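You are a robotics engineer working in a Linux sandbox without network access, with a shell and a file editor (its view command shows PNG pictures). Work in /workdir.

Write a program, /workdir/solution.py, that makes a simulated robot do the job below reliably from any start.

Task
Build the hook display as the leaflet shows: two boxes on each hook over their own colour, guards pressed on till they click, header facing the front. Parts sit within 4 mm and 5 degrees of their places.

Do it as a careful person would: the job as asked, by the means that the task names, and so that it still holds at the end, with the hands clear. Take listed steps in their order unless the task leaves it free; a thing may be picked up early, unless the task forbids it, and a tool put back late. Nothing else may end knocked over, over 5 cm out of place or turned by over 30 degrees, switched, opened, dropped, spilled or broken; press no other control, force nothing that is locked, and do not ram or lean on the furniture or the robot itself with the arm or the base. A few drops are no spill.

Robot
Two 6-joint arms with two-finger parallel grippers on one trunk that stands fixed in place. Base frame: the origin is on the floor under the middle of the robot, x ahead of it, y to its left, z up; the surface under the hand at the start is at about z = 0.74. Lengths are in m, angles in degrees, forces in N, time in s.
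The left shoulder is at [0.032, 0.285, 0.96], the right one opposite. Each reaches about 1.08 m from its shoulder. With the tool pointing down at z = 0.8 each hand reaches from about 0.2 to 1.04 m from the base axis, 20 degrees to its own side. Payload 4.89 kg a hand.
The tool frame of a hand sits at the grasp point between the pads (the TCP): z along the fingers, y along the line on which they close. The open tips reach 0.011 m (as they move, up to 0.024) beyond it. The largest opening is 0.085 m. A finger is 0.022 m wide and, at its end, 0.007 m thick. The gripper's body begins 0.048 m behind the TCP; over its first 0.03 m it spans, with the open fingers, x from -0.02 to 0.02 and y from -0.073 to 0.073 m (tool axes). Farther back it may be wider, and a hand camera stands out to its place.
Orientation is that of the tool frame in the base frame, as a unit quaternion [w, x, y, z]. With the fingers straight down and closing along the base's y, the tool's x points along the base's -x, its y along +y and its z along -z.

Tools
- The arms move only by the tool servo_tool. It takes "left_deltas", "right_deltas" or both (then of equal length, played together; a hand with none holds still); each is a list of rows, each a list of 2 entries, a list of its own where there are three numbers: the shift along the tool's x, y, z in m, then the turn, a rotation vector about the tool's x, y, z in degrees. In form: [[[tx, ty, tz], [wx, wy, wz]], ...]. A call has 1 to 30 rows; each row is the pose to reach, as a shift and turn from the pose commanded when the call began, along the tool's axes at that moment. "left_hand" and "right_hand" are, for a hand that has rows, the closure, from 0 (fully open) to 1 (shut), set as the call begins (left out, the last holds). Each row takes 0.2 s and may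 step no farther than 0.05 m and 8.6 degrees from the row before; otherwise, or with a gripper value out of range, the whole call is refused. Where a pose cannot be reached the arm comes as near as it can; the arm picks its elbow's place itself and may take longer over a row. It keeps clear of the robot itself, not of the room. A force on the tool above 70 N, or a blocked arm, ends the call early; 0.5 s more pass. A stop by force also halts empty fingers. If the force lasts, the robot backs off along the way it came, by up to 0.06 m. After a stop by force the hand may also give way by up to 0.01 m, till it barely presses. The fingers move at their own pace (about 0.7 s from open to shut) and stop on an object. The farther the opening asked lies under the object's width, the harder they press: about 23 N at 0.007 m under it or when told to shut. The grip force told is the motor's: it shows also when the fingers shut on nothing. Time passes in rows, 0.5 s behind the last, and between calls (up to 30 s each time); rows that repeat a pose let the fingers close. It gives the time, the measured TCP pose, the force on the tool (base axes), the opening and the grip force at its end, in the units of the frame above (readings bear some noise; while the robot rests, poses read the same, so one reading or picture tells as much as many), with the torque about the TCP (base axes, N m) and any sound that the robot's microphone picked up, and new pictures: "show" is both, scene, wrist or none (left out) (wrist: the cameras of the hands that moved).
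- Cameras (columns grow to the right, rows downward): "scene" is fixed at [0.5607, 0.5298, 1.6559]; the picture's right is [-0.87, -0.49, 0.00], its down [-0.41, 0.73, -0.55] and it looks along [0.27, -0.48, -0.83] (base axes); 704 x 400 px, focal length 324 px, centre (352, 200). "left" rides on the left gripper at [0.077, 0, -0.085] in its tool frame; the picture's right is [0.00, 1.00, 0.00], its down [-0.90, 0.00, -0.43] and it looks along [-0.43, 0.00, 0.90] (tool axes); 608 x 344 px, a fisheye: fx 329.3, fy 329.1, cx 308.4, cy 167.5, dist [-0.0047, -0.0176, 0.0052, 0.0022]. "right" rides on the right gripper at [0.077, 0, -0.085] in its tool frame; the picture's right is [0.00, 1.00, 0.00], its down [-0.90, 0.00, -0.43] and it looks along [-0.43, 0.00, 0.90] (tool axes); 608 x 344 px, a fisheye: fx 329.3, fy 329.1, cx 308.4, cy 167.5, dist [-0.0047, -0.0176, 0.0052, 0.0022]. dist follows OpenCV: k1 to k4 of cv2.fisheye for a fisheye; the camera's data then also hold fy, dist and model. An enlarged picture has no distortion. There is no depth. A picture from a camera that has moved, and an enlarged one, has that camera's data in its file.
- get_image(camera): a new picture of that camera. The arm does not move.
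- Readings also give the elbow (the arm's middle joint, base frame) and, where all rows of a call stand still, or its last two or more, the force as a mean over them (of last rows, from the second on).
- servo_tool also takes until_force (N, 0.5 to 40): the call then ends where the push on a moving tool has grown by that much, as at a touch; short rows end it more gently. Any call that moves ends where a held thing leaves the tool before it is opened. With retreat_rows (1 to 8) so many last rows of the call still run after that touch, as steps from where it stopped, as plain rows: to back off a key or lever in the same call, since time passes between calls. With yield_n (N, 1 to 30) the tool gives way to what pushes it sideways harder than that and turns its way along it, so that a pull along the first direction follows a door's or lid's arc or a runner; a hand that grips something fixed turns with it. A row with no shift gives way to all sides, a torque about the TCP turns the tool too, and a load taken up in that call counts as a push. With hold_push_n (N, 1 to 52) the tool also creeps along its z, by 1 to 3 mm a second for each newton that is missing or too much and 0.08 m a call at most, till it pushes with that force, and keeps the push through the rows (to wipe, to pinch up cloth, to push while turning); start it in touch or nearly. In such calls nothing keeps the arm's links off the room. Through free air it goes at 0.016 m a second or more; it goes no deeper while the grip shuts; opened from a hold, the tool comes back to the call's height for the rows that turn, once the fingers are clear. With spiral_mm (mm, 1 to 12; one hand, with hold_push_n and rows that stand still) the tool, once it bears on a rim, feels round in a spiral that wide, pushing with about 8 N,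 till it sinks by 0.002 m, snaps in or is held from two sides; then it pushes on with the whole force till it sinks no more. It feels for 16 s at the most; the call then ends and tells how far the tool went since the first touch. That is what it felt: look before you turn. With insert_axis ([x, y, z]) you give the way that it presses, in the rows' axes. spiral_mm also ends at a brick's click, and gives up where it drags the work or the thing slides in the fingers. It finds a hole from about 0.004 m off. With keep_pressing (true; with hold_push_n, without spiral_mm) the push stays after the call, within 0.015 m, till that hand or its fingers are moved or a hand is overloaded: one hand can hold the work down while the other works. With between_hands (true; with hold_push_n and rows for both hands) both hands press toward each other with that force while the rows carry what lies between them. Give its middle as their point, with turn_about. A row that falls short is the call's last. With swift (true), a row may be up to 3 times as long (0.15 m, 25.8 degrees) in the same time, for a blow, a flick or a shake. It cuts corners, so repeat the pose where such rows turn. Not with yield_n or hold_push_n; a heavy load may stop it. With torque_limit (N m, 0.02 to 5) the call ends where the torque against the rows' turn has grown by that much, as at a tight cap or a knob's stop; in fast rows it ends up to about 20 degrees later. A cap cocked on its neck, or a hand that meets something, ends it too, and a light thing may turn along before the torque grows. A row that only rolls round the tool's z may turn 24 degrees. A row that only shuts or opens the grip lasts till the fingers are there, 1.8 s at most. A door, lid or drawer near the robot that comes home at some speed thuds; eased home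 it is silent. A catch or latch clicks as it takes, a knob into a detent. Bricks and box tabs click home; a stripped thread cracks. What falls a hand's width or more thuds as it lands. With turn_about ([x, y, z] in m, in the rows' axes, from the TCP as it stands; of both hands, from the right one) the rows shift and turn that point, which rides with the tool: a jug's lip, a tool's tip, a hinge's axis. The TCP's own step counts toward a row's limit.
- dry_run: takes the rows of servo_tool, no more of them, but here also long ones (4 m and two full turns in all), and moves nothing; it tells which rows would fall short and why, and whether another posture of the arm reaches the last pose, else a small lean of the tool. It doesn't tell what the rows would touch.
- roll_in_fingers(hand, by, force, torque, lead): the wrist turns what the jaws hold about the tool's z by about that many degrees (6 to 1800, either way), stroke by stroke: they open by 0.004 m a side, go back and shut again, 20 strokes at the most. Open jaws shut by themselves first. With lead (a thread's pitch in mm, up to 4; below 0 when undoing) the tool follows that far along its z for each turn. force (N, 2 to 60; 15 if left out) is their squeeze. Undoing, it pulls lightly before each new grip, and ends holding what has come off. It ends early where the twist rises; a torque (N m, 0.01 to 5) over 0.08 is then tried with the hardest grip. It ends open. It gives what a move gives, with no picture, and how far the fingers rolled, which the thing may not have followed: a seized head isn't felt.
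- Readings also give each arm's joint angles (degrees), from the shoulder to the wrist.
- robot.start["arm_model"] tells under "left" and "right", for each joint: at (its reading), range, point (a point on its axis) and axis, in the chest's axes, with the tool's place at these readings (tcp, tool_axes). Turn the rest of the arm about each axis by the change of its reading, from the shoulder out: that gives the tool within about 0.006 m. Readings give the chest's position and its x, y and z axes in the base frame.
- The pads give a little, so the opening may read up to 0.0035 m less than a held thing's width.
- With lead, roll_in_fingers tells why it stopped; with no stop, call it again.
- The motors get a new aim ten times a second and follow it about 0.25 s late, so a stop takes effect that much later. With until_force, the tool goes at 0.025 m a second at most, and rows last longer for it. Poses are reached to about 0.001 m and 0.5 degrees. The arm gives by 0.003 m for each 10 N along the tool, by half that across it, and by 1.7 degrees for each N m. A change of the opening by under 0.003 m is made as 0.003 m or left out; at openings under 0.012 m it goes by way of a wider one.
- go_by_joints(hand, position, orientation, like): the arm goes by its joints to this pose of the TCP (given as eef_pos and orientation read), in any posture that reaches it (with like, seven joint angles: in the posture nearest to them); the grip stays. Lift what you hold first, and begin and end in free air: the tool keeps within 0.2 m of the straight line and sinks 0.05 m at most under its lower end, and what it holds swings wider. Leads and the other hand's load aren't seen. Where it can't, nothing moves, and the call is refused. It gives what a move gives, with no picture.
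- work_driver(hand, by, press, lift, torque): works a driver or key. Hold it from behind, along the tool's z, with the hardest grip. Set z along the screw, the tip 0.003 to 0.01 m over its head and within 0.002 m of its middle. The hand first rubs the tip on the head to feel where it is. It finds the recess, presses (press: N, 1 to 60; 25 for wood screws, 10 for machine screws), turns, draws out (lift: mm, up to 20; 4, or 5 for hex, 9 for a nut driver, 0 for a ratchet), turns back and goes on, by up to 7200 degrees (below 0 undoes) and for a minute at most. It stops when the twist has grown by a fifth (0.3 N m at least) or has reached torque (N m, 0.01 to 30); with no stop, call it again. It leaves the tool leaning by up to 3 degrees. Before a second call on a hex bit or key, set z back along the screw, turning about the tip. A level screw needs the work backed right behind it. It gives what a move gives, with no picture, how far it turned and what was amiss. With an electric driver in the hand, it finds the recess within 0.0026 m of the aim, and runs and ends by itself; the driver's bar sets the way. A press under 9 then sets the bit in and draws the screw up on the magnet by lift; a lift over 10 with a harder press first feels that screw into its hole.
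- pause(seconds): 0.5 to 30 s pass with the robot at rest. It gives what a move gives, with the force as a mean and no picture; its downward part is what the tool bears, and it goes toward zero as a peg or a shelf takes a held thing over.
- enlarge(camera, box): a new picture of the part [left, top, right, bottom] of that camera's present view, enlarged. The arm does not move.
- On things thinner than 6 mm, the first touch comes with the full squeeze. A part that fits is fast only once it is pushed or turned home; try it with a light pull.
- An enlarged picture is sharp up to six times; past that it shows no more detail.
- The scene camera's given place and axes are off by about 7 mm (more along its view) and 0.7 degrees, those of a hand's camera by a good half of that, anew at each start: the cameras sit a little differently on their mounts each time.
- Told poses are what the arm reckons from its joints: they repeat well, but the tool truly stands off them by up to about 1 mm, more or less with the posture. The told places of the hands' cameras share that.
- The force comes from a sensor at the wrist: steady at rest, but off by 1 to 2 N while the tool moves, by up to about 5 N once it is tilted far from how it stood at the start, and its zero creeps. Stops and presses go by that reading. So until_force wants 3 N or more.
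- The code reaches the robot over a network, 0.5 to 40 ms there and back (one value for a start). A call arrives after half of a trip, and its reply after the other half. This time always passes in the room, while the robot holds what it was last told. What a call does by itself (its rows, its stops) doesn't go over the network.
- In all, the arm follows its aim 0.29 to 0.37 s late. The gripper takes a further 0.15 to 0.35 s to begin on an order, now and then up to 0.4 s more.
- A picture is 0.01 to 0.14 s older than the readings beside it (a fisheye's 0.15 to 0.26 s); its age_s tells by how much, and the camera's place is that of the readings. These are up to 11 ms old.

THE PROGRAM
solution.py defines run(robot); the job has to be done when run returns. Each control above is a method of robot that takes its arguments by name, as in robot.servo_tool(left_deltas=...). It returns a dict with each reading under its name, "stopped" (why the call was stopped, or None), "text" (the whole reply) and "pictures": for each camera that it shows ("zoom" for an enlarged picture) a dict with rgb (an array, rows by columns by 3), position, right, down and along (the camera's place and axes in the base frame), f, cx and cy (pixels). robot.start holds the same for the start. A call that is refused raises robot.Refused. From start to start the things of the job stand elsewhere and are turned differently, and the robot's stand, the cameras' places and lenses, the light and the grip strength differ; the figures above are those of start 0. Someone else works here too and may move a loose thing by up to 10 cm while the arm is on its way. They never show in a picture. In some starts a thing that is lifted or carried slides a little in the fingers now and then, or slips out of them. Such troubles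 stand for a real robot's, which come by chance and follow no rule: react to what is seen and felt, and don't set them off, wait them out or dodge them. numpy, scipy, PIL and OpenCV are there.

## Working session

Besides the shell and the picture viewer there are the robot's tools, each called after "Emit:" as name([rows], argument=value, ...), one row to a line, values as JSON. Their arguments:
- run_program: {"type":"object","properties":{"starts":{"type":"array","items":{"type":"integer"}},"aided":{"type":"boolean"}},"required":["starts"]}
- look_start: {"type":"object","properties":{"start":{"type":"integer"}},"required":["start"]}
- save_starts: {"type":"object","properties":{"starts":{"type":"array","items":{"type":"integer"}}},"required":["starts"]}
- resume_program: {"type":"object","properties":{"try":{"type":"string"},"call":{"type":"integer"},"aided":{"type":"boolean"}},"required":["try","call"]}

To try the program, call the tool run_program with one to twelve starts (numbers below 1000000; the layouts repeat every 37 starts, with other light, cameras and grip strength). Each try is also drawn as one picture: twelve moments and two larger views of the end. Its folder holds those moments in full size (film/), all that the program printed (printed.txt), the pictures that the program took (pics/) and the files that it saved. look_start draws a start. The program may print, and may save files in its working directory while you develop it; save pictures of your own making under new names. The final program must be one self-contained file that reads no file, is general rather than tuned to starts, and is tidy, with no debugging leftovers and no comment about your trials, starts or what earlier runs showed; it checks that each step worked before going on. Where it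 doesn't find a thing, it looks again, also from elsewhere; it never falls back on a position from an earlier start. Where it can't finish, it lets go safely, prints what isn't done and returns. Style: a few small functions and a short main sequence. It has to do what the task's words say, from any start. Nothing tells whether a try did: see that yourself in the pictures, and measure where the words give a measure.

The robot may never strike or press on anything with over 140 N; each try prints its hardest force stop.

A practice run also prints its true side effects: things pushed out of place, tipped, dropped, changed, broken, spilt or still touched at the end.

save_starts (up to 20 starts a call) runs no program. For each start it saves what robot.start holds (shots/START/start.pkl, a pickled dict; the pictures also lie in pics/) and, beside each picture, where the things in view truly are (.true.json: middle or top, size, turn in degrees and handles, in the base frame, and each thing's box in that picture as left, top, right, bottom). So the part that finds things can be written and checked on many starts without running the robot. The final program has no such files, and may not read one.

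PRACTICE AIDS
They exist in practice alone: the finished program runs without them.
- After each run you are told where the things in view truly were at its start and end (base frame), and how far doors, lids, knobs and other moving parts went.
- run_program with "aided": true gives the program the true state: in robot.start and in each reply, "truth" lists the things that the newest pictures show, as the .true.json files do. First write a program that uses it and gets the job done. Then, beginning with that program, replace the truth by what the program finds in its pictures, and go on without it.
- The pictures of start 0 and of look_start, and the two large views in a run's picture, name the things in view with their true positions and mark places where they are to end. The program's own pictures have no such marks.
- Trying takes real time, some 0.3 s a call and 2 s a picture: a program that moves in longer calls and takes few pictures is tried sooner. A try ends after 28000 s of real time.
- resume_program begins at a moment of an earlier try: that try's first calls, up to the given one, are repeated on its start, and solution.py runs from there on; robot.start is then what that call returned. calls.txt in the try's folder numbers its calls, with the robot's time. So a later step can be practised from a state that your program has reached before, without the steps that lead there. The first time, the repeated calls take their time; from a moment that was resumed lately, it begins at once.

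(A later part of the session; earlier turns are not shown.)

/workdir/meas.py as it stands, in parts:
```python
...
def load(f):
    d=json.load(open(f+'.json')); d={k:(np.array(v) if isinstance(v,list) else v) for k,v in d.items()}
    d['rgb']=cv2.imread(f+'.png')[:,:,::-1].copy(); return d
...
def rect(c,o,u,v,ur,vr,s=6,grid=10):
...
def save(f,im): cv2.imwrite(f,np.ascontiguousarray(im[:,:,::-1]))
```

View /workdir/v/a.png

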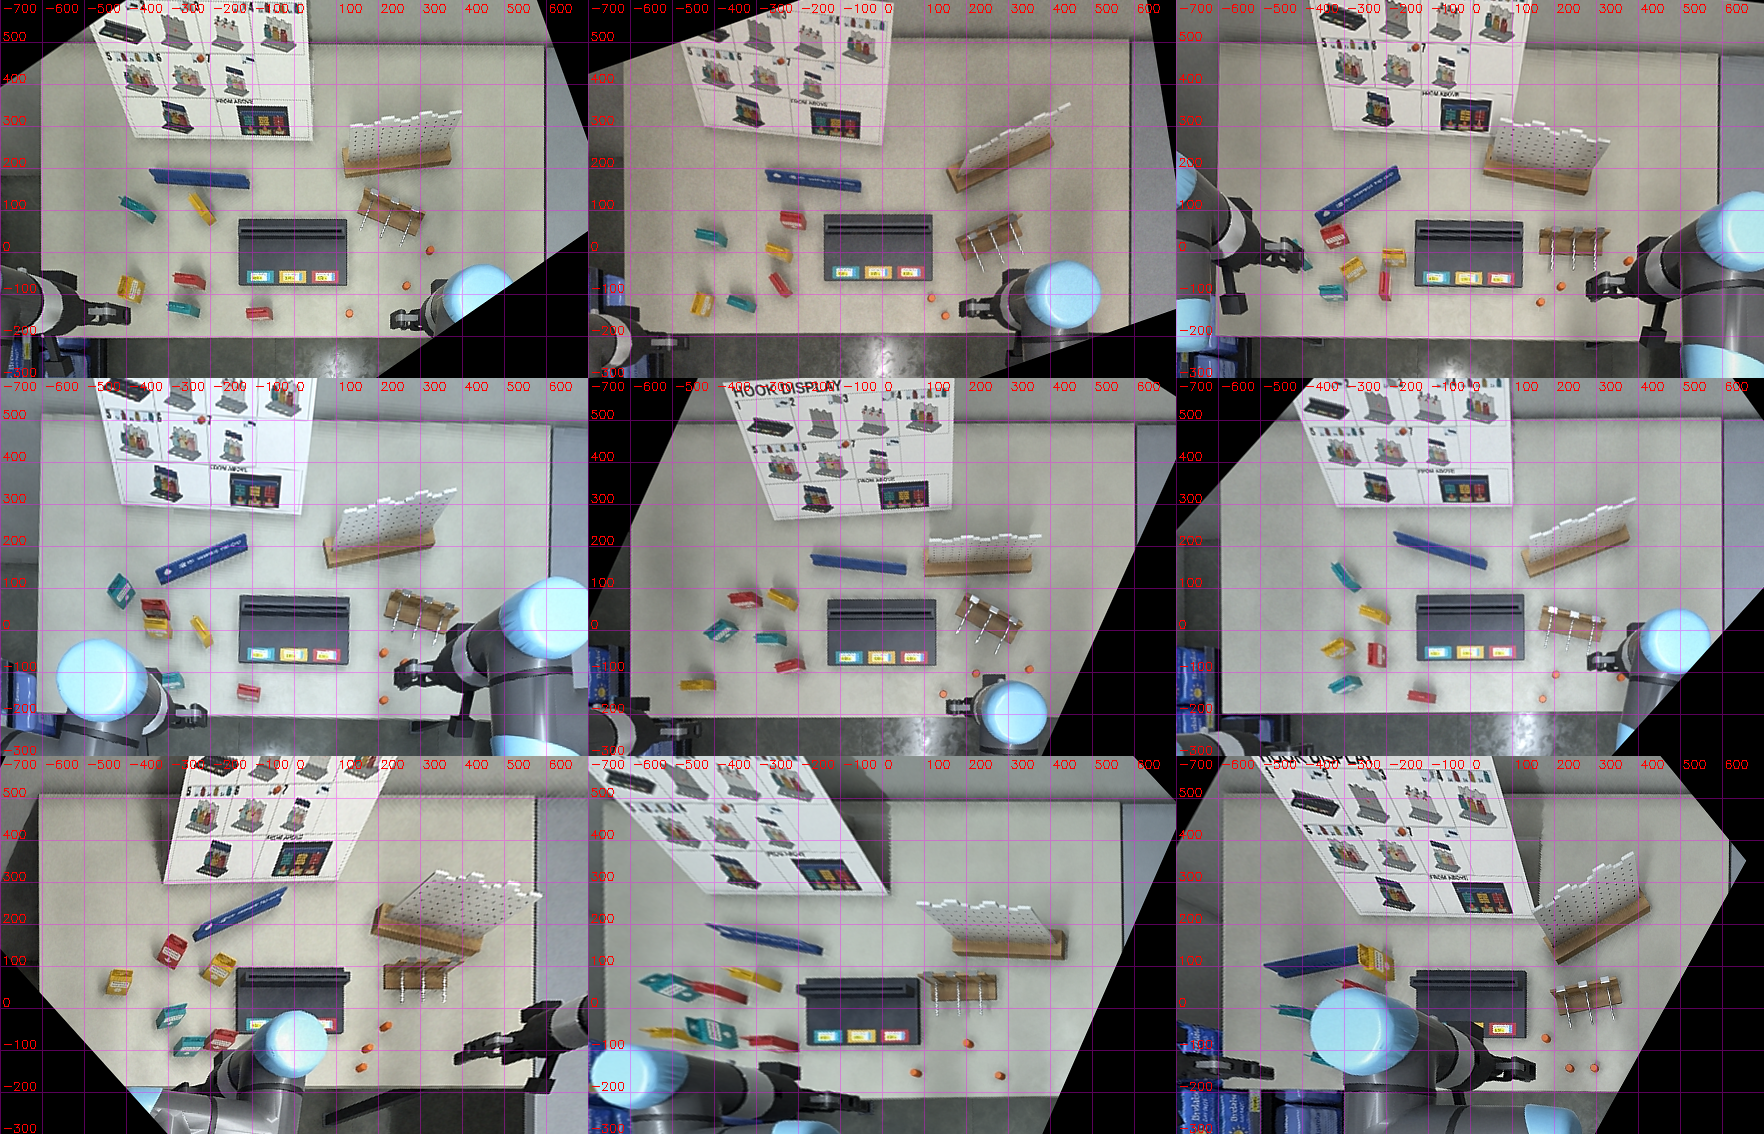

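```bash
cd /workdir && ls && cat lib0.py && cat meas.py && cat mont.py && cat exp.py
```

```text
exp.py
lib0.py
meas.py
mont.py
pics
runs
shots
solution.py
start0
v
import pickle
import numpy as np
import cv2
from scipy.spatial.transform import Rotation as Rot
np.set_printoptions(precision=4, suppress=True, linewidth=160)
X, Y, Z = np.eye(3)
DOWN = np.diag([-1.0, 1.0, -1.0])
SIDE = {'left': 1, 'right': -1}

def rot(axis, deg):
    return Rot.from_rotvec(np.asarray(axis, float) * np.radians(deg)).as_matrix()

def tool(yaw=0, lean=0, side=0, roll=0):
    return rot(Z, yaw) @ rot(X, side) @ rot(Y, -lean) @ DOWN @ rot(Z, roll)

def ik(hand, p, R):
    s = SIDE[hand]
    w = np.asarray(p) - 0.242 * R[:, 2] - [0.06, 0.42 * s, 0.96]
    d = np.hypot(w[0], w[1])
    if d < 0.2: return None, -1
    psi = np.arctan2(w[1], w[0]) + s * np.arcsin(0.134 / d)
    A = rot(Z, np.degrees(psi))
    w, Ra = A.T @ w, A.T @ R
    z = Ra[:, 2]
    q6 = np.arccos(-s * z[1]); phi = np.arctan2(-z[0], -z[2])
    u, v = w[0] - 0.1 * np.cos(phi), w[2] + 0.1 * np.sin(phi)
    r = np.hypot(u, v)
    c = np.clip((r * r - 0.425 ** 2 - 0.392 ** 2) / (2 * 0.425 * 0.392), -1, 1)
    q4 = np.arccos(c)
    q2 = np.arctan2(u, v) - np.arctan2(0.392 * np.sin(q4), 0.425 + 0.392 * c)
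    x = (rot(Y, np.degrees(phi)) @ rot(s * X, np.degrees(q6))).T @ Ra[:, 0]
    q7 = np.arctan2(x[2], -x[0])
    return np.degrees([-s * psi, q2, 0, q4, q2 + q4 - phi, q6, q7]), 0.817 - r

class Arm:
    def __init__(self, robot, name):
        self.robot, self.name = robot, name
        self.note(robot.start)
    def note(self, r):
        n = self.name
        self.r = r
        self.p = np.array(r[n + '_eef_pos'], float)
        self.R = Rot.from_quat(r[n + '_orientation'], scalar_first=True).as_matrix()
        self.f = np.array(r[n + '_ft_force'], float)
        self.t = np.array(r[n + '_wrist_torque'], float)
        self.gap = r[n + '_finger_gap']
        return r
    def row(self, p, R):
        return [(self.R.T @ (p - self.p)).tolist(), Rot.from_matrix(self.R.T @ R).as_rotvec(degrees=True).tolist()]
    def servo(self, poses, grip=None, **kw):
        kw[self.name + '_deltas'] = [self.row(*q) for q in poses]
        if grip is not None: kw[self.name + '_hand'] = float(np.clip(1 - grip / 0.085, 0, 1))
        return self.note(self.robot.servo_tool(**kw))
    def move(self, p=None, R=None, step=0.04, grip=None, hold=1, **kw):
        p = self.p if p is None else np.asarray(p, float); R = self.R if R is None else R
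        while True:
            rv = Rot.from_matrix(self.R.T @ R).as_rotvec(degrees=True)
            n = max(1, int(np.ceil(max(np.linalg.norm(p - self.p) / step, np.linalg.norm(rv) / 7))))
            poses = [(self.p + (p - self.p) * k / n, self.R @ Rot.from_rotvec(rv * k / n, degrees=True).as_matrix()) for k in range(1, n + 1)]
            poses += [poses[-1]] * hold
            r = self.servo(poses[:30], grip, **kw)
            if len(poses) <= 30 or r['stopped']: break
        if r['stopped']: print('STOP', r['stopped'])
        return r
    def grip(self, g):
        return self.servo([(self.p, self.R)], g)
    def look(self, target, dist, R):
        along = R @ np.array([-0.43, 0, 0.903])
        return self.move(np.asarray(target) - dist * along - R @ np.array([0.077, 0, -0.085]), R)
    def pic(self, box=None):
        if box is None: return self.robot.get_image(camera=self.name)['pictures'][self.name]
        return self.robot.enlarge(camera=self.name, box=box)['pictures']['zoom']
    def say(self, s=''):
        print(s, self.name, 'p', self.p, 'f', self.f, 't', self.t, 'gap', self.gap, 'gf', self.r[self.name + '_grasp_force'], 'q', self.r[self.name + '_joint angles'])
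import json, numpy as np, cv2
from lib0 import *
def load(f):
    d=json.load(open(f+'.json')); d={k:(np.array(v) if isinstance(v,list) else v) for k,v in d.items()}
    d['rgb']=cv2.imread(f+'.png')[:,:,::-1].copy(); return d
def proj(c,P):
    A=np.array([c['right'],c['down'],c['along']]); q=(P-c['position'])@A.T
    x,y,z=q[...,0],q[...,1],q[...,2]
    if c.get('model')=='fisheye':
        r=np.hypot(x,y)+1e-12; t=np.arctan2(r,z); k=c['dist']; td=t*(1+k[0]*t**2+k[1]*t**4+k[2]*t**6+k[3]*t**8)
        return np.stack([c['cx']+c['f']*td*x/r,c['cy']+c['fy']*td*y/r],-1)
    return np.stack([c['cx']+c['f']*x/z,c['cy']+c['f']*y/z],-1)
def rect(c,o,u,v,ur,vr,s=6,grid=10):
    us=np.arange(ur[0],ur[1],1/s); vs=np.arange(vr[1],vr[0],-1/s)
    P=np.asarray(o)+us[None,:,None]*1e-3*np.asarray(u)+vs[:,None,None]*1e-3*np.asarray(v)
    m=proj(c,P).astype(np.float32)-0.5
    im=cv2.remap(c['rgb'],m[...,0],m[...,1],cv2.INTER_CUBIC)
    if grid:
        o2=im.copy()
        for a in range(int(np.ceil(ur[0]/grid))*grid,ur[1],grid):
            x=int(round((a-ur[0])*s)); cv2.line(o2,(x,0),(x,9999),(255,0,255),1); cv2.putText(im,str(a),(x+2,12),0,0.4,(255,0,0),1);cv2.putText(o2,str(a),(x+2,12),0,0.4,(255,0,0),1)
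        for a in range(int(np.ceil(vr[0]/grid))*grid,vr[1],grid):
            y=int(round((vr[1]-a)*s)); cv2.line(o2,(0,y),(9999,y),(255,0,255),1); cv2.putText(im,str(a),(2,y-2),0,0.4,(255,0,0),1);cv2.putText(o2,str(a),(2,y-2),0,0.4,(255,0,0),1)
        im=cv2.addWeighted(im,0.65,o2,0.35,0)
    return im
def save(f,im): cv2.imwrite(f,np.ascontiguousarray(im[:,:,::-1]))
import sys
from PIL import Image
def mont(files,out,cols=2,scale=1.0):
    ims=[Image.open(f).convert('RGB') for f in files]
    ims=[i.resize((int(i.width*scale),int(i.height*scale)),Image.LANCZOS) for i in ims]
    w=max(i.width for i in ims);h=max(i.height for i in ims)
    rows=(len(ims)+cols-1)//cols
    m=Image.new('RGB',(w*cols,h*rows))
    for k,i in enumerate(ims): m.paste(i,((k%cols)*w,(k//cols)*h))
    m.save(out)
if __name__=='__main__':
    mont(sys.argv[4:],sys.argv[1],int(sys.argv[2]),float(sys.argv[3]))
def run(robot):
    L, R = Arm(robot, 'left'), Arm(robot, 'right')
    R.move([0.62, -0.2, 1.05], tool(90, 0) @ rot(Z, 0))
    R.move([0.62, -0.2, 1.05], tool(-90, 0))
    c = R.p + [0, 0, 0.06]
    L.look(c, 0.33, tool(-90, 64.5)); L.say(); R.say()
    for g in (0.085, 0.06, 0.026, 0.0):
        R.grip(g); L.pic([208, 68, 408, 268])
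    R.move(R=tool(0, 0)); R.say()
    for g in (0.085, 0.06, 0.026, 0.0):
        R.grip(g); L.pic([208, 68, 408, 268])
    L.pic()
```

```bash
cd /workdir && ls runs runs/010_start5/pics && cat shots/0/pics/*scene*.true.json | head -c 3000; ls shots/0 shots/0/pics
```

```text
runs:
002_start0
003_start7
004_start5
005_start5
006_start5
007_start5
008_start10
008_start12
008_start18
009_start0
009_start1
009_start10
009_start12
009_start18
009_start2
009_start3
009_start5
010_start5

runs/010_start5/pics:
000_left.json
000_left.png
000_right.json
000_right.png
000_scene.json
000_scene.png
006_zoom.json
006_zoom.png
009_zoom.json
009_zoom.png
011_zoom.json
011_zoom.png
013_zoom.json
013_zoom.png
017_zoom.json
017_zoom.png
019_zoom.json
019_zoom.png
021_zoom.json
021_zoom.png
024_zoom.json
024_zoom.png
025_left.json
025_left.png
{"time_s": 0.0, "things": [{"name": "peg panel", "centre": [0.981, -0.313, 0.835], "size": [0.228, 0.006, 0.179], "yaw": -74.0, "tilt": 0, "foot_top_z": [0.746, 0.925], "box": [359, 76, 375, 147]}, {"name": "header sign", "centre": [0.943, -0.042, 0.768], "size": [0.22, 0.018, 0.056], "yaw": 101.0, "tilt": 0, "foot_top_z": [0.74, 0.796], "box": [325, 150, 351, 207]}, {"name": "display hook", "centre": [0.772, -0.291, 0.779], "size": [0.02, 0.039, 0.091], "yaw": -76.0, "tilt": 91, "foot_top_z": [0.759, 0.799], "box": [401, 139, 425, 152]}, {"name": "lens wipes box", "centre": [0.739, 0.234, 0.787], "size": [0.05, 0.022, 0.094], "yaw": -117.0, "tilt": 0, "foot_top_z": [0.74, 0.834], "box": [341, 257, 360, 281]}, {"name": "lens wipes box", "centre": [0.835, 0.348, 0.787], "size": [0.05, 0.022, 0.094], "yaw": -113.0, "tilt": 0, "foot_top_z": [0.74, 0.834], "box": [289, 275, 311, 299]}, {"name": "display hook", "centre": [0.784, -0.339, 0.779], "size":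 [0.02, 0.039, 0.091], "yaw": -76.0, "tilt": 91, "foot_top_z": [0.759, 0.799], "box": [403, 129, 427, 142]}, {"name": "shoe wipes box", "centre": [0.693, 0.377, 0.787], "size": [0.05, 0.022, 0.094], "yaw": -45.0, "tilt": 0, "foot_top_z": [0.74, 0.834], "box": [332, 309, 345, 336]}, {"name": "shoe wipes box", "centre": [0.866, 0.162, 0.787], "size": [0.05, 0.022, 0.094], "yaw": -113.0, "tilt": 0, "foot_top_z": [0.74, 0.834], "box": [317, 218, 335, 243]}, {"name": "display hook", "centre": [0.796, -0.388, 0.779], "size": [0.02, 0.039, 0.091], "yaw": -76.0, "tilt": 91, "foot_top_z": [0.759, 0.799], "box": [406, 120, 429, 133]}, {"name": "stain wipes box", "centre": [0.662, 0.063, 0.787], "size": [0.05, 0.022, 0.094], "yaw": -107.0, "tilt": 0, "foot_top_z": [0.74, 0.834], "box": [391, 221, 409, 247]}, {"name": "stain wipes box", "centre": [0.796, 0.231, 0.787], "size": [0.05, 0.022, 0.094], "yaw": -73.0, "tilt": 0, "foot_top_z": [0.74, 0.834], "box": [328, 244, 340, 272]}, {"name": "tip guard", "centre": [0.639, -0.223, 0.75], "size": [0.018, 0.018, 0.02], "yaw": -139.0, "tilt": 0, "foot_top_z": [0.74, 0.76], "box": [436, 175, 442, 182]}, {"name": "tip guard", "centre": [0.786, -0.225, 0.75], "size": [0.018, 0.018, 0.02], "yaw": -112.0, "tilt": 0, "foot_top_z": [0.74, 0.76], "box": [399, 159, 404, 166]}, {"name": "tip guard", "centre": [0.642, -0.31, 0.75], "size": [0.018, 0.018, 0.02], "yaw": -122.0, "tilt": 0, "foot_top_z": [0.74, 0.76], "box": [444, 158, 450, 165]}, {"name": "display foot", "centre": [0.795, -0.05, 0.763], "size": [0.256, 0.156, 0.046], "yaw": -90.0, "tilt": 0, "foot_top_z": [0.74, 0.786], "box": [339, 159, 414, 235]}, {"name": "hook rest", "centre": [0.811, -0.333, 0.768], "size": [0.15, 0.058, 0.056], "yaw": -76.0, "tilt": 0, "foot_top_z": [0.74, 0.796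], "box": [396, 118, 418, 158]}]}shots/0:
pics
start.pkl

shots/0/pics:
000_left.json
000_left.png
000_left.true.json
000_right.json
000_right.png
000_right.true.json
000_scene.json
000_scene.png
000_scene.true.json
```

```bash
cd /workdir && cat > /tmp/g.py <<'E'
import sys; sys.path.insert(0,'/workdir')
from meas import *
fs=['006','009','011','013','017','019','021','024']
ims=[]
for i,f in enumerate(fs):
    c=load(f'runs/010_start5/pics/{f}_zoom')
    ims.append(rect(c,[0.62,-0.2,1.05],[-1,0,0],[0,0,1],(-110,110),(-35,175),s=2.2,grid=20))
save('v/g.png',np.vstack([np.hstack([ims[0],ims[1],ims[2]]),np.hstack([ims[3],ims[4],ims[7]])]))
E
python3 /tmp/g.py; cat runs/010_start5/printed.txt
```

```text
 left p [0.6197 0.0203 1.1425] f [-0.7  0.1 -0.2] t [-0.02 -0.11  0.16] gap 0.0853 gf 0.1 q [4.8, 14.8, 0.0, 96.5, 121.8, 26.0, -78.3]
 right p [ 0.6201 -0.2     1.0499] f [-0.8  0.8  0.3] t [-0.11 -0.12 -0.01] gap 0.0853 gf 0.0 q [8.6, 14.0, 0.0, 87.9, 102.0, 90.0, 98.7]
 right p [ 0.62   -0.2001  1.05  ] f [-1.2  0.4  0.2] t [-0.06 -0.17 -0.02] gap 0.0 gf 32.6 q [8.6, 13.9, 0.0, 88.0, 102.1, 90.0, 8.3]
```

View /workdir/v/g.png

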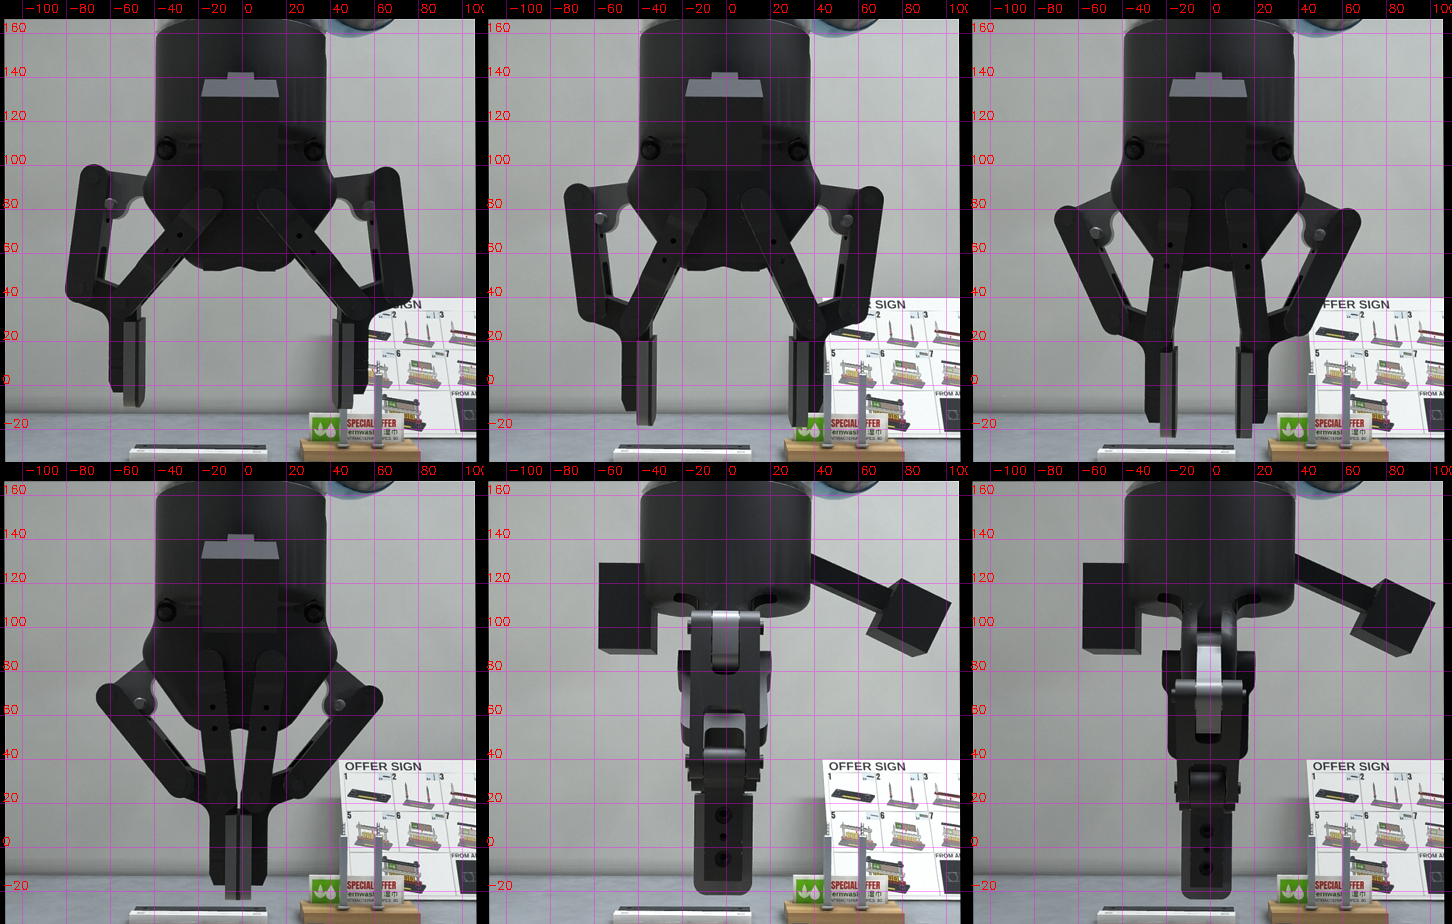

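View /workdir/start0/pics/000_scene.png

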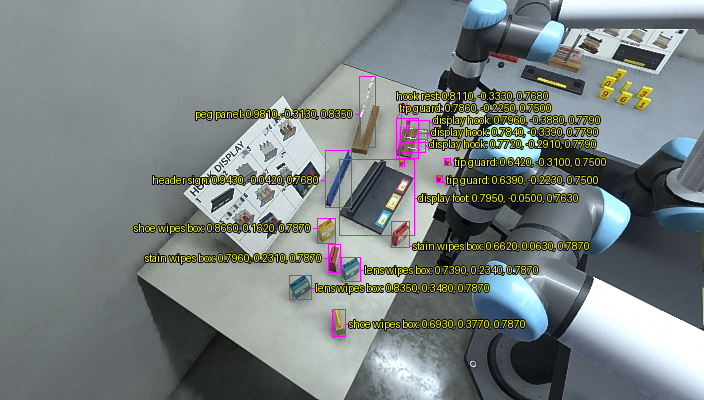

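```bash
cd /workdir && ls runs/006_start5 runs/007_start5 && cat runs/006_start5/printed.txt | cut -c1-260 | head -60; cat runs/007_start5/calls.txt | cut -c1-140 | tail -50; cat runs/007_start5/printed.txt | cut -c1-260 | head -40
```

```text
runs/006_start5:
calls.txt
film
film.png
pics
printed.txt
solution.py

runs/007_start5:
calls.txt
film
film.png
pics
printed.txt
solution.py
before right p [0.7895 0.0257 0.9219] f [-1.   2.2 -1.9] t [-0.26 -0.2  -0.16] gap 0.0043 gf 38.6 q [25.4, 45.8, 0.0, 67.5, 136.5, 100.6, 23.3]
STOP stopped in row 6 (right hand): the force on the tool changed by as much as was asked; the commanded pose now lies on the row's line, as far along as the tool got
touch right p [0.7971 0.026  0.921 ] f [-2.5  2.4 -1.3] t [-0.3  -0.1  -0.15] gap 0.0043 gf 38.7 q [25.2, 46.7, 0.0, 65.9, 135.8, 100.5, 23.1]
STOP stopped in row 5 (right hand): the force on the tool changed by as much as was asked; the commanded pose now lies on the row's line, as far along as the tool got
down right p [0.7964 0.0259 0.911 ] f [-1.5  2.5 -1. ] t [-0.3  -0.17 -0.17] gap 0.0043 gf 39.2 q [25.2, 47.2, 0.0, 66.6, 137.0, 100.6, 23.1]
("\nstopped in row 5 (right hand): the force on the tool changed by as much as was asked; the commanded pose now lies on the row's line, as far along as the tool got", [])
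before right p [ 0.7891 -0.0497  0.9213] f [-1.3  1.6 -1.3] t [-0.21 -0.21 -0.13] gap 0.0043 gf 38.5 q [20.0, 40.6, 0.0, 77.1, 141.3, 98.3, 17.8]
STOP stopped in row 6 (right hand): the force on the tool changed by as much as was asked; the commanded pose now lies on the row's line, as far along as the tool got
touch right p [ 0.7971 -0.0505  0.9217] f [-2.7  2.9 -1. ] t [-0.34 -0.16 -0.18] gap 0.0043 gf 38.4 q [19.7, 41.4, 0.0, 75.5, 140.5, 98.2, 17.6]
STOP stopped in row 7 (right hand): the force on the tool changed by as much as was asked; the commanded pose now lies on the row's line, as far along as the tool got
down right p [ 0.7967 -0.0506  0.9061] f [-1.   1.6 -0.8] t [-0.2  -0.16 -0.11] gap 0.0043 gf 38.7 q [19.7, 42.4, 0.0, 76.5, 142.8, 98.3, 17.6]
("d in row 7 (right hand): the force on the tool changed by as much as was asked; the commanded pose now lies on the row's line, as far along as the tool got", [])
before right p [ 0.7892 -0.1266  0.922 ] f [-1.1  1.8 -1.4] t [-0.22 -0.18 -0.12] gap 0.0043 gf 38.5 q [14.0, 36.4, 0.0, 84.6, 145.4, 96.1, 12.8]
STOP stopped in row 6 (right hand): the force on the tool changed by as much as was asked; the commanded pose now lies on the row's line, as far along as the tool got
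touch right p [ 0.797  -0.1257  0.921 ] f [-2.4  1.7 -1.4] t [-0.19 -0.12 -0.1 ] gap 0.0043 gf 38.5 q [13.9, 37.4, 0.0, 83.1, 144.8, 96.1, 12.7]
STOP stopped in row 7 (right hand): the force on the tool changed by as much as was asked; the commanded pose now lies on the row's line, as far along as the tool got
down right p [ 0.7965 -0.1259  0.9051] f [-0.3  2.3 -1.9] t [-0.28 -0.11 -0.18] gap 0.0043 gf 38.9 q [13.9, 38.4, 0.0, 84.0, 146.7, 96.1, 12.7]
("\nstopped in row 7 (right hand): the force on the tool changed by as much as was asked; the commanded pose now lies on the row's line, as far along as the tool got", [])
at box left p [0.6863 0.261  0.8029] f [1.4 0.9 0.8] t [-0.16  0.26 -0.06] gap 0.0664 gf 0.1 q [3.6, 36.6, 0.0, 119.1, 190.5, 93.5, 5.5]
grip left p [0.6862 0.261  0.8032] f [1.7 0.6 0.8] t [-0.12  0.29 -0.03] gap 0.0493 gf 16.8 q [3.6, 36.5, 0.0, 119.1, 190.5, 93.5, 5.5]
up left p [0.6862 0.2602 0.9532] f [ 1.8  0.4 -0.4] t [-0.09  0.24 -0.01] gap 0.0493 gf 16.7 q [3.7, 17.9, 0.0, 115.6, 168.3, 93.5, 5.6]
in left p [0.807  0.0256 0.8672] f [ 1.6  0.5 -0.1] t [-0.12  0.23 -0.02] gap 0.0493 gf 17.4 q [22.3, 47.8, 0.0, 79.0, 159.8, 102.7, 18.8]
STOP stopped in row 5 (left hand): the force on the tool changed by as much as was asked; the commanded pose now lies on the row's line, as far along as the tool got
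down left p [0.8069 0.0256 0.864 ] f [1.2 0.9 0.3] t [-0.11  0.2  -0.03] gap 0.0493 gf 17.2 q [22.3, 48.0, 0.0, 79.1, 160.1, 102.6, 18.8]
at box left p [0.7754 0.3433 0.8026] f [-0.2 -0.2  0.4] t [ 0.02 -0.04  0.07] gap 0.0664 gf 0.0 q [-16.0, 41.3, 0.0, 96.2, 143.9, 55.5, -79.0]
grip left p [0.7754 0.3433 0.8028] f [-0.3 -0.3  0.8] t [ 0.06 -0.04  0.08] gap 0.0493 gf 17.2 q [-16.0, 41.3, 0.0, 96.2, 143.9, 55.5, -79.0]
up left p [0.7754 0.3432 0.9528] f [ 0.6  0.1 -0.4] t [-0.04  0.01  0.  ] gap 0.0493 gf 17.4 q [-16.0, 28.7, 0.0, 90.8, 125.8, 55.5, -79.0]
in left p [0.7831 0.0262 0.8666] f [ 0.7  0.1 -0.2] t [-0.06  0.11  0.  ] gap 0.0493 gf 17.0 q [23.0, 45.5, 0.0, 83.5, 161.6, 102.7, 19.1]
STOP stopped in row 6 (left hand): the force on the tool changed by as much as was asked; the commanded pose now lies on the row's line, as far along as the tool got
down left p [0.7831 0.0257 0.8628] f [1.3 0.1 1.3] t [-0.1   0.22 -0.02] gap 0.0493 gf 16.9 q [23.0, 45.8, 0.0, 83.5, 162.0, 102.7, 19.1]
guard right p [ 0.6829 -0.2224  0.7687] f [-0.5  1.   0.8] t [-0.16 -0.07  0.02] gap 0.0177 gf 42.6 q [5.8, 38.7, 0.0, 97.0, 135.8, 90.1, 5.8]
 right p [ 0.6201 -0.0501  1.0007] f [-3.5 -2.3 -2. ] t [ 0.33 -0.12 -0.48] gap 0.0177 gf 43.3 q [-0.3, 27.7, 0.0, 110.3, 136.1, 9.9, -91.9]
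 left p [0.6218 0.0072 1.0363] f [-1.   0.   0.1] t [-0.01 -0.14  0.19] gap 0.0853 gf 0.1 q [6.9, 21.8, 0.0, 102.1, 136.3, 30.7, -76.0]
 right p [ 0.6596 -0.1262  0.9494] f [-1.7  2.2 -5. ] t [ 0.03 -0.7  -0.35] gap 0.0177 gf 42.9 q [22.6, 51.5, 0.0, 112.1, 253.7, 112.6, 0.3]
 right p [ 0.6998 -0.1269  0.8849] f [-1.5  2.1 -4.6] t [ 0.02 -0.65 -0.36] gap 0.0177 gf 43.3 q [20.7, 61.4, 0.0, 103.4, 254.9, 110.7, -0.2]
98 133.5 s servo_tool
99 135.9 s servo_tool
100 137.0 s servo_tool
101 137.0 s get_image
102 138.7 s servo_tool
103 140.1 s servo_tool
104 141.8 s servo_tool
105 141.8 s get_image
106 143.4 s servo_tool
107 143.4 s get_image
108 147.3 s servo_tool
109 147.3 s enlarge
110 151.2 s servo_tool
111 154.6 s servo_tool
112 155.9 s servo_tool
113 155.9 s get_image
114 159.2 s servo_tool
115 160.4 s servo_tool
116 161.7 s servo_tool
117 162.9 s servo_tool
118 164.1 s servo_tool
119 165.4 s servo_tool
120 166.6 s servo_tool
121 167.9 s servo_tool
122 169.1 s servo_tool
123 170.3 s servo_tool
124 171.6 s servo_tool
125 172.8 s servo_tool
126 174.1 s servo_tool
127 175.3 s servo_tool
128 176.6 s servo_tool
129 176.6 s get_image
130 179.4 s servo_tool
131 180.7 s servo_tool
132 180.7 s get_image
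133 184.1 s servo_tool
134 186.2 s servo_tool
135 188.0 s servo_tool
136 188.1 s enlarge
137 191.5 s servo_tool
138 192.7 s servo_tool
139 192.8 s get_image
140 194.4 s servo_tool
141 196.1 s servo_tool
142 196.1 s get_image
143 197.9 s servo_tool
144 201.3 s servo_tool
145 205.1 s servo_tool
146 205.2 s get_image
147 205.2 s enlarge
 right p [ 0.715  -0.1261  0.8835] f [-1.6  2.3 -4.7] t [ 0.02 -0.68 -0.39] gap 0.0 gf 34.2 q [20.2, 62.2, 0.0, 100.9, 253.2, 110.4, -0.2]
[ 0.7172 -0.1253  0.8836] [-1.4  1.8 -4.7] ('', [])
[ 0.7191 -0.1266  0.8849] [-0.9  2.  -4.2] ('', [])
[ 0.7215 -0.1259  0.8835] [-1.6  2.2 -5. ] ('', [])
[ 0.7234 -0.126   0.8837] [-1.4  2.4 -4.4] ('', [])
[ 0.7252 -0.1262  0.8846] [-1.5  2.1 -4.5] ('', [])
[ 0.7274 -0.1257  0.8837] [-2.   2.2 -5.4] ('', [])
[ 0.7282 -0.1257  0.8845] [-4.2  1.9 -4.5] (']]', [])
[ 0.7289 -0.1256  0.884 ] [-8.1  2.5 -3. ] (']]', [])
[ 0.7294 -0.1256  0.8843] [-12.    2.4  -2.8] (']]', [])
[ 0.7304 -0.1263  0.8844] [-14.5   3.   -2.7] (']]', [])
[ 0.7325 -0.127   0.8847] [-15.7   0.9  -1.5] (']]', [])
[ 0.7335 -0.1268  0.8844] [-17.9  -1.4   0.9] ('01, 1.0]]', [])
[ 0.7363 -0.1258  0.8841] [-16.8  -1.6  -0.5] ('01, 1.0]]', [])
[ 0.738  -0.1261  0.8848] [-17.4  -2.4   0.2] ('01, 1.0]]', [])
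(array([ -2.6984,  56.5957,   0.    ,  64.9188, 134.37  ,  68.374 , -58.2331]), np.float64(0.12741092604103244)) (array([ -2.6984,  45.4887,   0.    ,  54.6299, 112.9741,  68.374 , -58.2331]), np.float64(0.09093944178098767))
 left p [0.9063 0.2366 0.7927] f [0.5 0.2 1. ] t [-0.01  0.08  0.02] gap 0.0304 gf 0.1 q [-2.6, 56.5, 0.0, 65.1, 134.7, 68.7, -57.8]
 left p [0.9062 0.2367 0.7926] f [0.  0.  0.8] t [-0.03  0.01  0.03] gap 0.0041 gf 39.2 q [-2.6, 56.5, 0.0, 65.1, 134.7, 68.7, -57.8]
 left p [0.8061 0.2367 0.9427] f [0.2 0.  0.1] t [0.02 0.03 0.04] gap 0.0041 gf 39.2 q [-3.0, 33.7, 0.0, 82.6, 129.3, 68.6, -58.2]
 left p [0.6001 0.1012 1.1002] f [-1.4 -1.2 -0.7] t [ 0.04 -0.1   0.28] gap 0.0041 gf 38.9 q [-6.1, 22.3, 0.0, 90.4, 26.7, 6.4, -176.1]
```

```bash
cd /workdir && python3 - <<'E'
import json
for s in range(20):
    d={}
    for c in ('scene','left','right'):
        for t in json.load(open(f'shots/{s}/pics/000_{c}.true.json'))['things']:
            d[(t['name'],tuple(t['centre']))]=t
    g=lambda n:[(round(t['centre'][0],2),round(t['centre'][1],2),int(t['yaw'])) for k,t in d.items() if n in k[0]]
    print(s,'foot',g('foot'),'panel',g('panel'),'head',g('header'),'rest',g('rest'),'guards',[x[:2] for x in g('guard')], set(k[0] for k in d)-{'peg panel','header sign','display hook','lens wipes box','shoe wipes box','stain wipes box','tip guard','display foot','hook rest'})
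E
```

```text
0 foot [(0.8, -0.05, -90)] panel [(0.98, -0.31, -74)] head [(0.94, -0.04, 101)] rest [(0.81, -0.33, -76)] guards [(0.64, -0.22), (0.79, -0.23), (0.64, -0.31)] set()
1 foot [(0.84, -0.1, -90)] panel [(1.01, -0.43, -103)] head [(1.04, 0.03, -66)] rest [(0.91, -0.41, -90)] guards [(0.69, -0.27), (0.73, -0.29), (0.78, -0.33)] set()
2 foot [(0.8, -0.1, -90)] panel [(1.02, -0.34, -82)] head [(0.96, 0.11, 87)] rest [(0.89, -0.33, -112)] guards [(0.65, -0.23), (0.8, -0.42), (0.72, -0.37)] set()
3 foot [(0.8, -0.05, -90)] panel [(1.01, -0.34, -64)] head [(0.95, 0.1, -97)] rest [(0.82, -0.31, -66)] guards [(0.68, -0.17), (0.64, -0.21), (0.68, -0.34)] set()
4 foot [(0.9, -0.1, -90)] panel [(1.05, -0.44, -93)] head [(1.06, 0.11, -101)] rest [(0.95, -0.33, -89)] guards [(0.75, -0.22), (0.82, -0.34), (0.74, -0.41)] set()
5 foot [(0.8, -0.05, -90)] panel [(0.99, -0.21, -101)] head [(0.92, 0.21, -58)] rest [(0.83, -0.29, -90)] guards [(0.68, -0.22), (0.72, -0.27), (0.78, -0.43)] set()
6 foot [(0.84, 0.0, -90)] panel [(1.02, -0.22, -66)] head [(1.0, 0.21, 74)] rest [(0.86, -0.29, -111)] guards [(0.7, -0.17), (0.78, -0.18), (0.74, -0.33)] set()
7 foot [(0.8, -0.05, -90)] panel [(1.0, -0.24, -78)] head [(0.95, 0.17, -67)] rest [(0.84, -0.34, -106)] guards [(0.75, -0.26), (0.64, -0.26), (0.72, -0.31)] set()
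8 foot [(0.8, -0.15, -90)] panel [(0.98, -0.47, -77)] head [(0.87, 0.26, -85)] rest [(0.84, -0.39, -101)] guards [(0.65, -0.37), (0.72, -0.4), (0.68, -0.51)] set()
9 foot [] panel [(1.06, -0.3, -108)] head [(1.02, 0.12, -133)] rest [] guards [(0.85, -0.21), (0.74, -0.23), (0.81, -0.33)] set()
10 foot [(0.84, -0.1, -90)] panel [(1.01, -0.32, -88)] head [(1.0, -0.05, 84)] rest [(0.88, -0.35, -118)] guards [(0.7, -0.24), (0.75, -0.32), (0.76, -0.45)] set()
11 foot [(0.8, 0.0, -90)] panel [(0.95, -0.19, -85)] head [(0.96, 0.3, 145)] rest [(0.82, -0.3, -100)] guards [(0.65, -0.09), (0.73, -0.19), (0.66, -0.32)] set()
12 foot [(0.8, -0.05, -90)] panel [(1.0, -0.33, -87)] head [(0.98, -0.07, -89)] rest [(0.83, -0.35, -87)] guards [(0.72, -0.21), (0.7, -0.32), (0.7, -0.42)] set()
13 foot [(0.8, -0.1, -90)] panel [(1.0, -0.32, -101)] head [(0.99, 0.02, -87)] rest [] guards [(0.7, -0.26), (0.68, -0.32), (0.63, -0.42)] set()
14 foot [(0.84, -0.1, -90)] panel [(1.03, -0.39, -60)] head [(0.94, 0.24, 101)] rest [(0.86, -0.37, -78)] guards [(0.77, -0.28), (0.7, -0.33), (0.7, -0.39)] set()
15 foot [(0.8, -0.05, -90)] panel [(0.98, -0.34, -80)] head [(0.91, 0.11, 179)] rest [(0.83, -0.35, -102)] guards [(0.63, -0.17), (0.82, -0.24), (0.62, -0.34)] set()
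16 foot [] panel [(1.07, -0.38, -76)] head [(0.96, -0.2, -96)] rest [] guards [(0.7, -0.21), (0.72, -0.27), (0.71, -0.39)] {'night pad pack'}
17 foot [] panel [(1.02, -0.31, -94)] head [(0.98, 0.31, 103)] rest [(0.91, -0.23, -104)] guards [(0.78, -0.26), (0.78, -0.18), (0.7, -0.35)] set()
18 foot [(0.8, -0.1, -90)] panel [(0.96, -0.37, -94)] head [(0.96, 0.01, -73)] rest [(0.83, -0.4, -103)] guards [(0.7, -0.32), (0.73, -0.28), (0.65, -0.4)] set()
19 foot [] panel [(0.98, -0.35, -70), (0.98, -0.35, -70)] head [(0.97, -0.03, 73)] rest [(0.8, -0.34, -102)] guards [(0.68, -0.3), (0.62, -0.27), (0.68, -0.46)] {'panel holder'}
```

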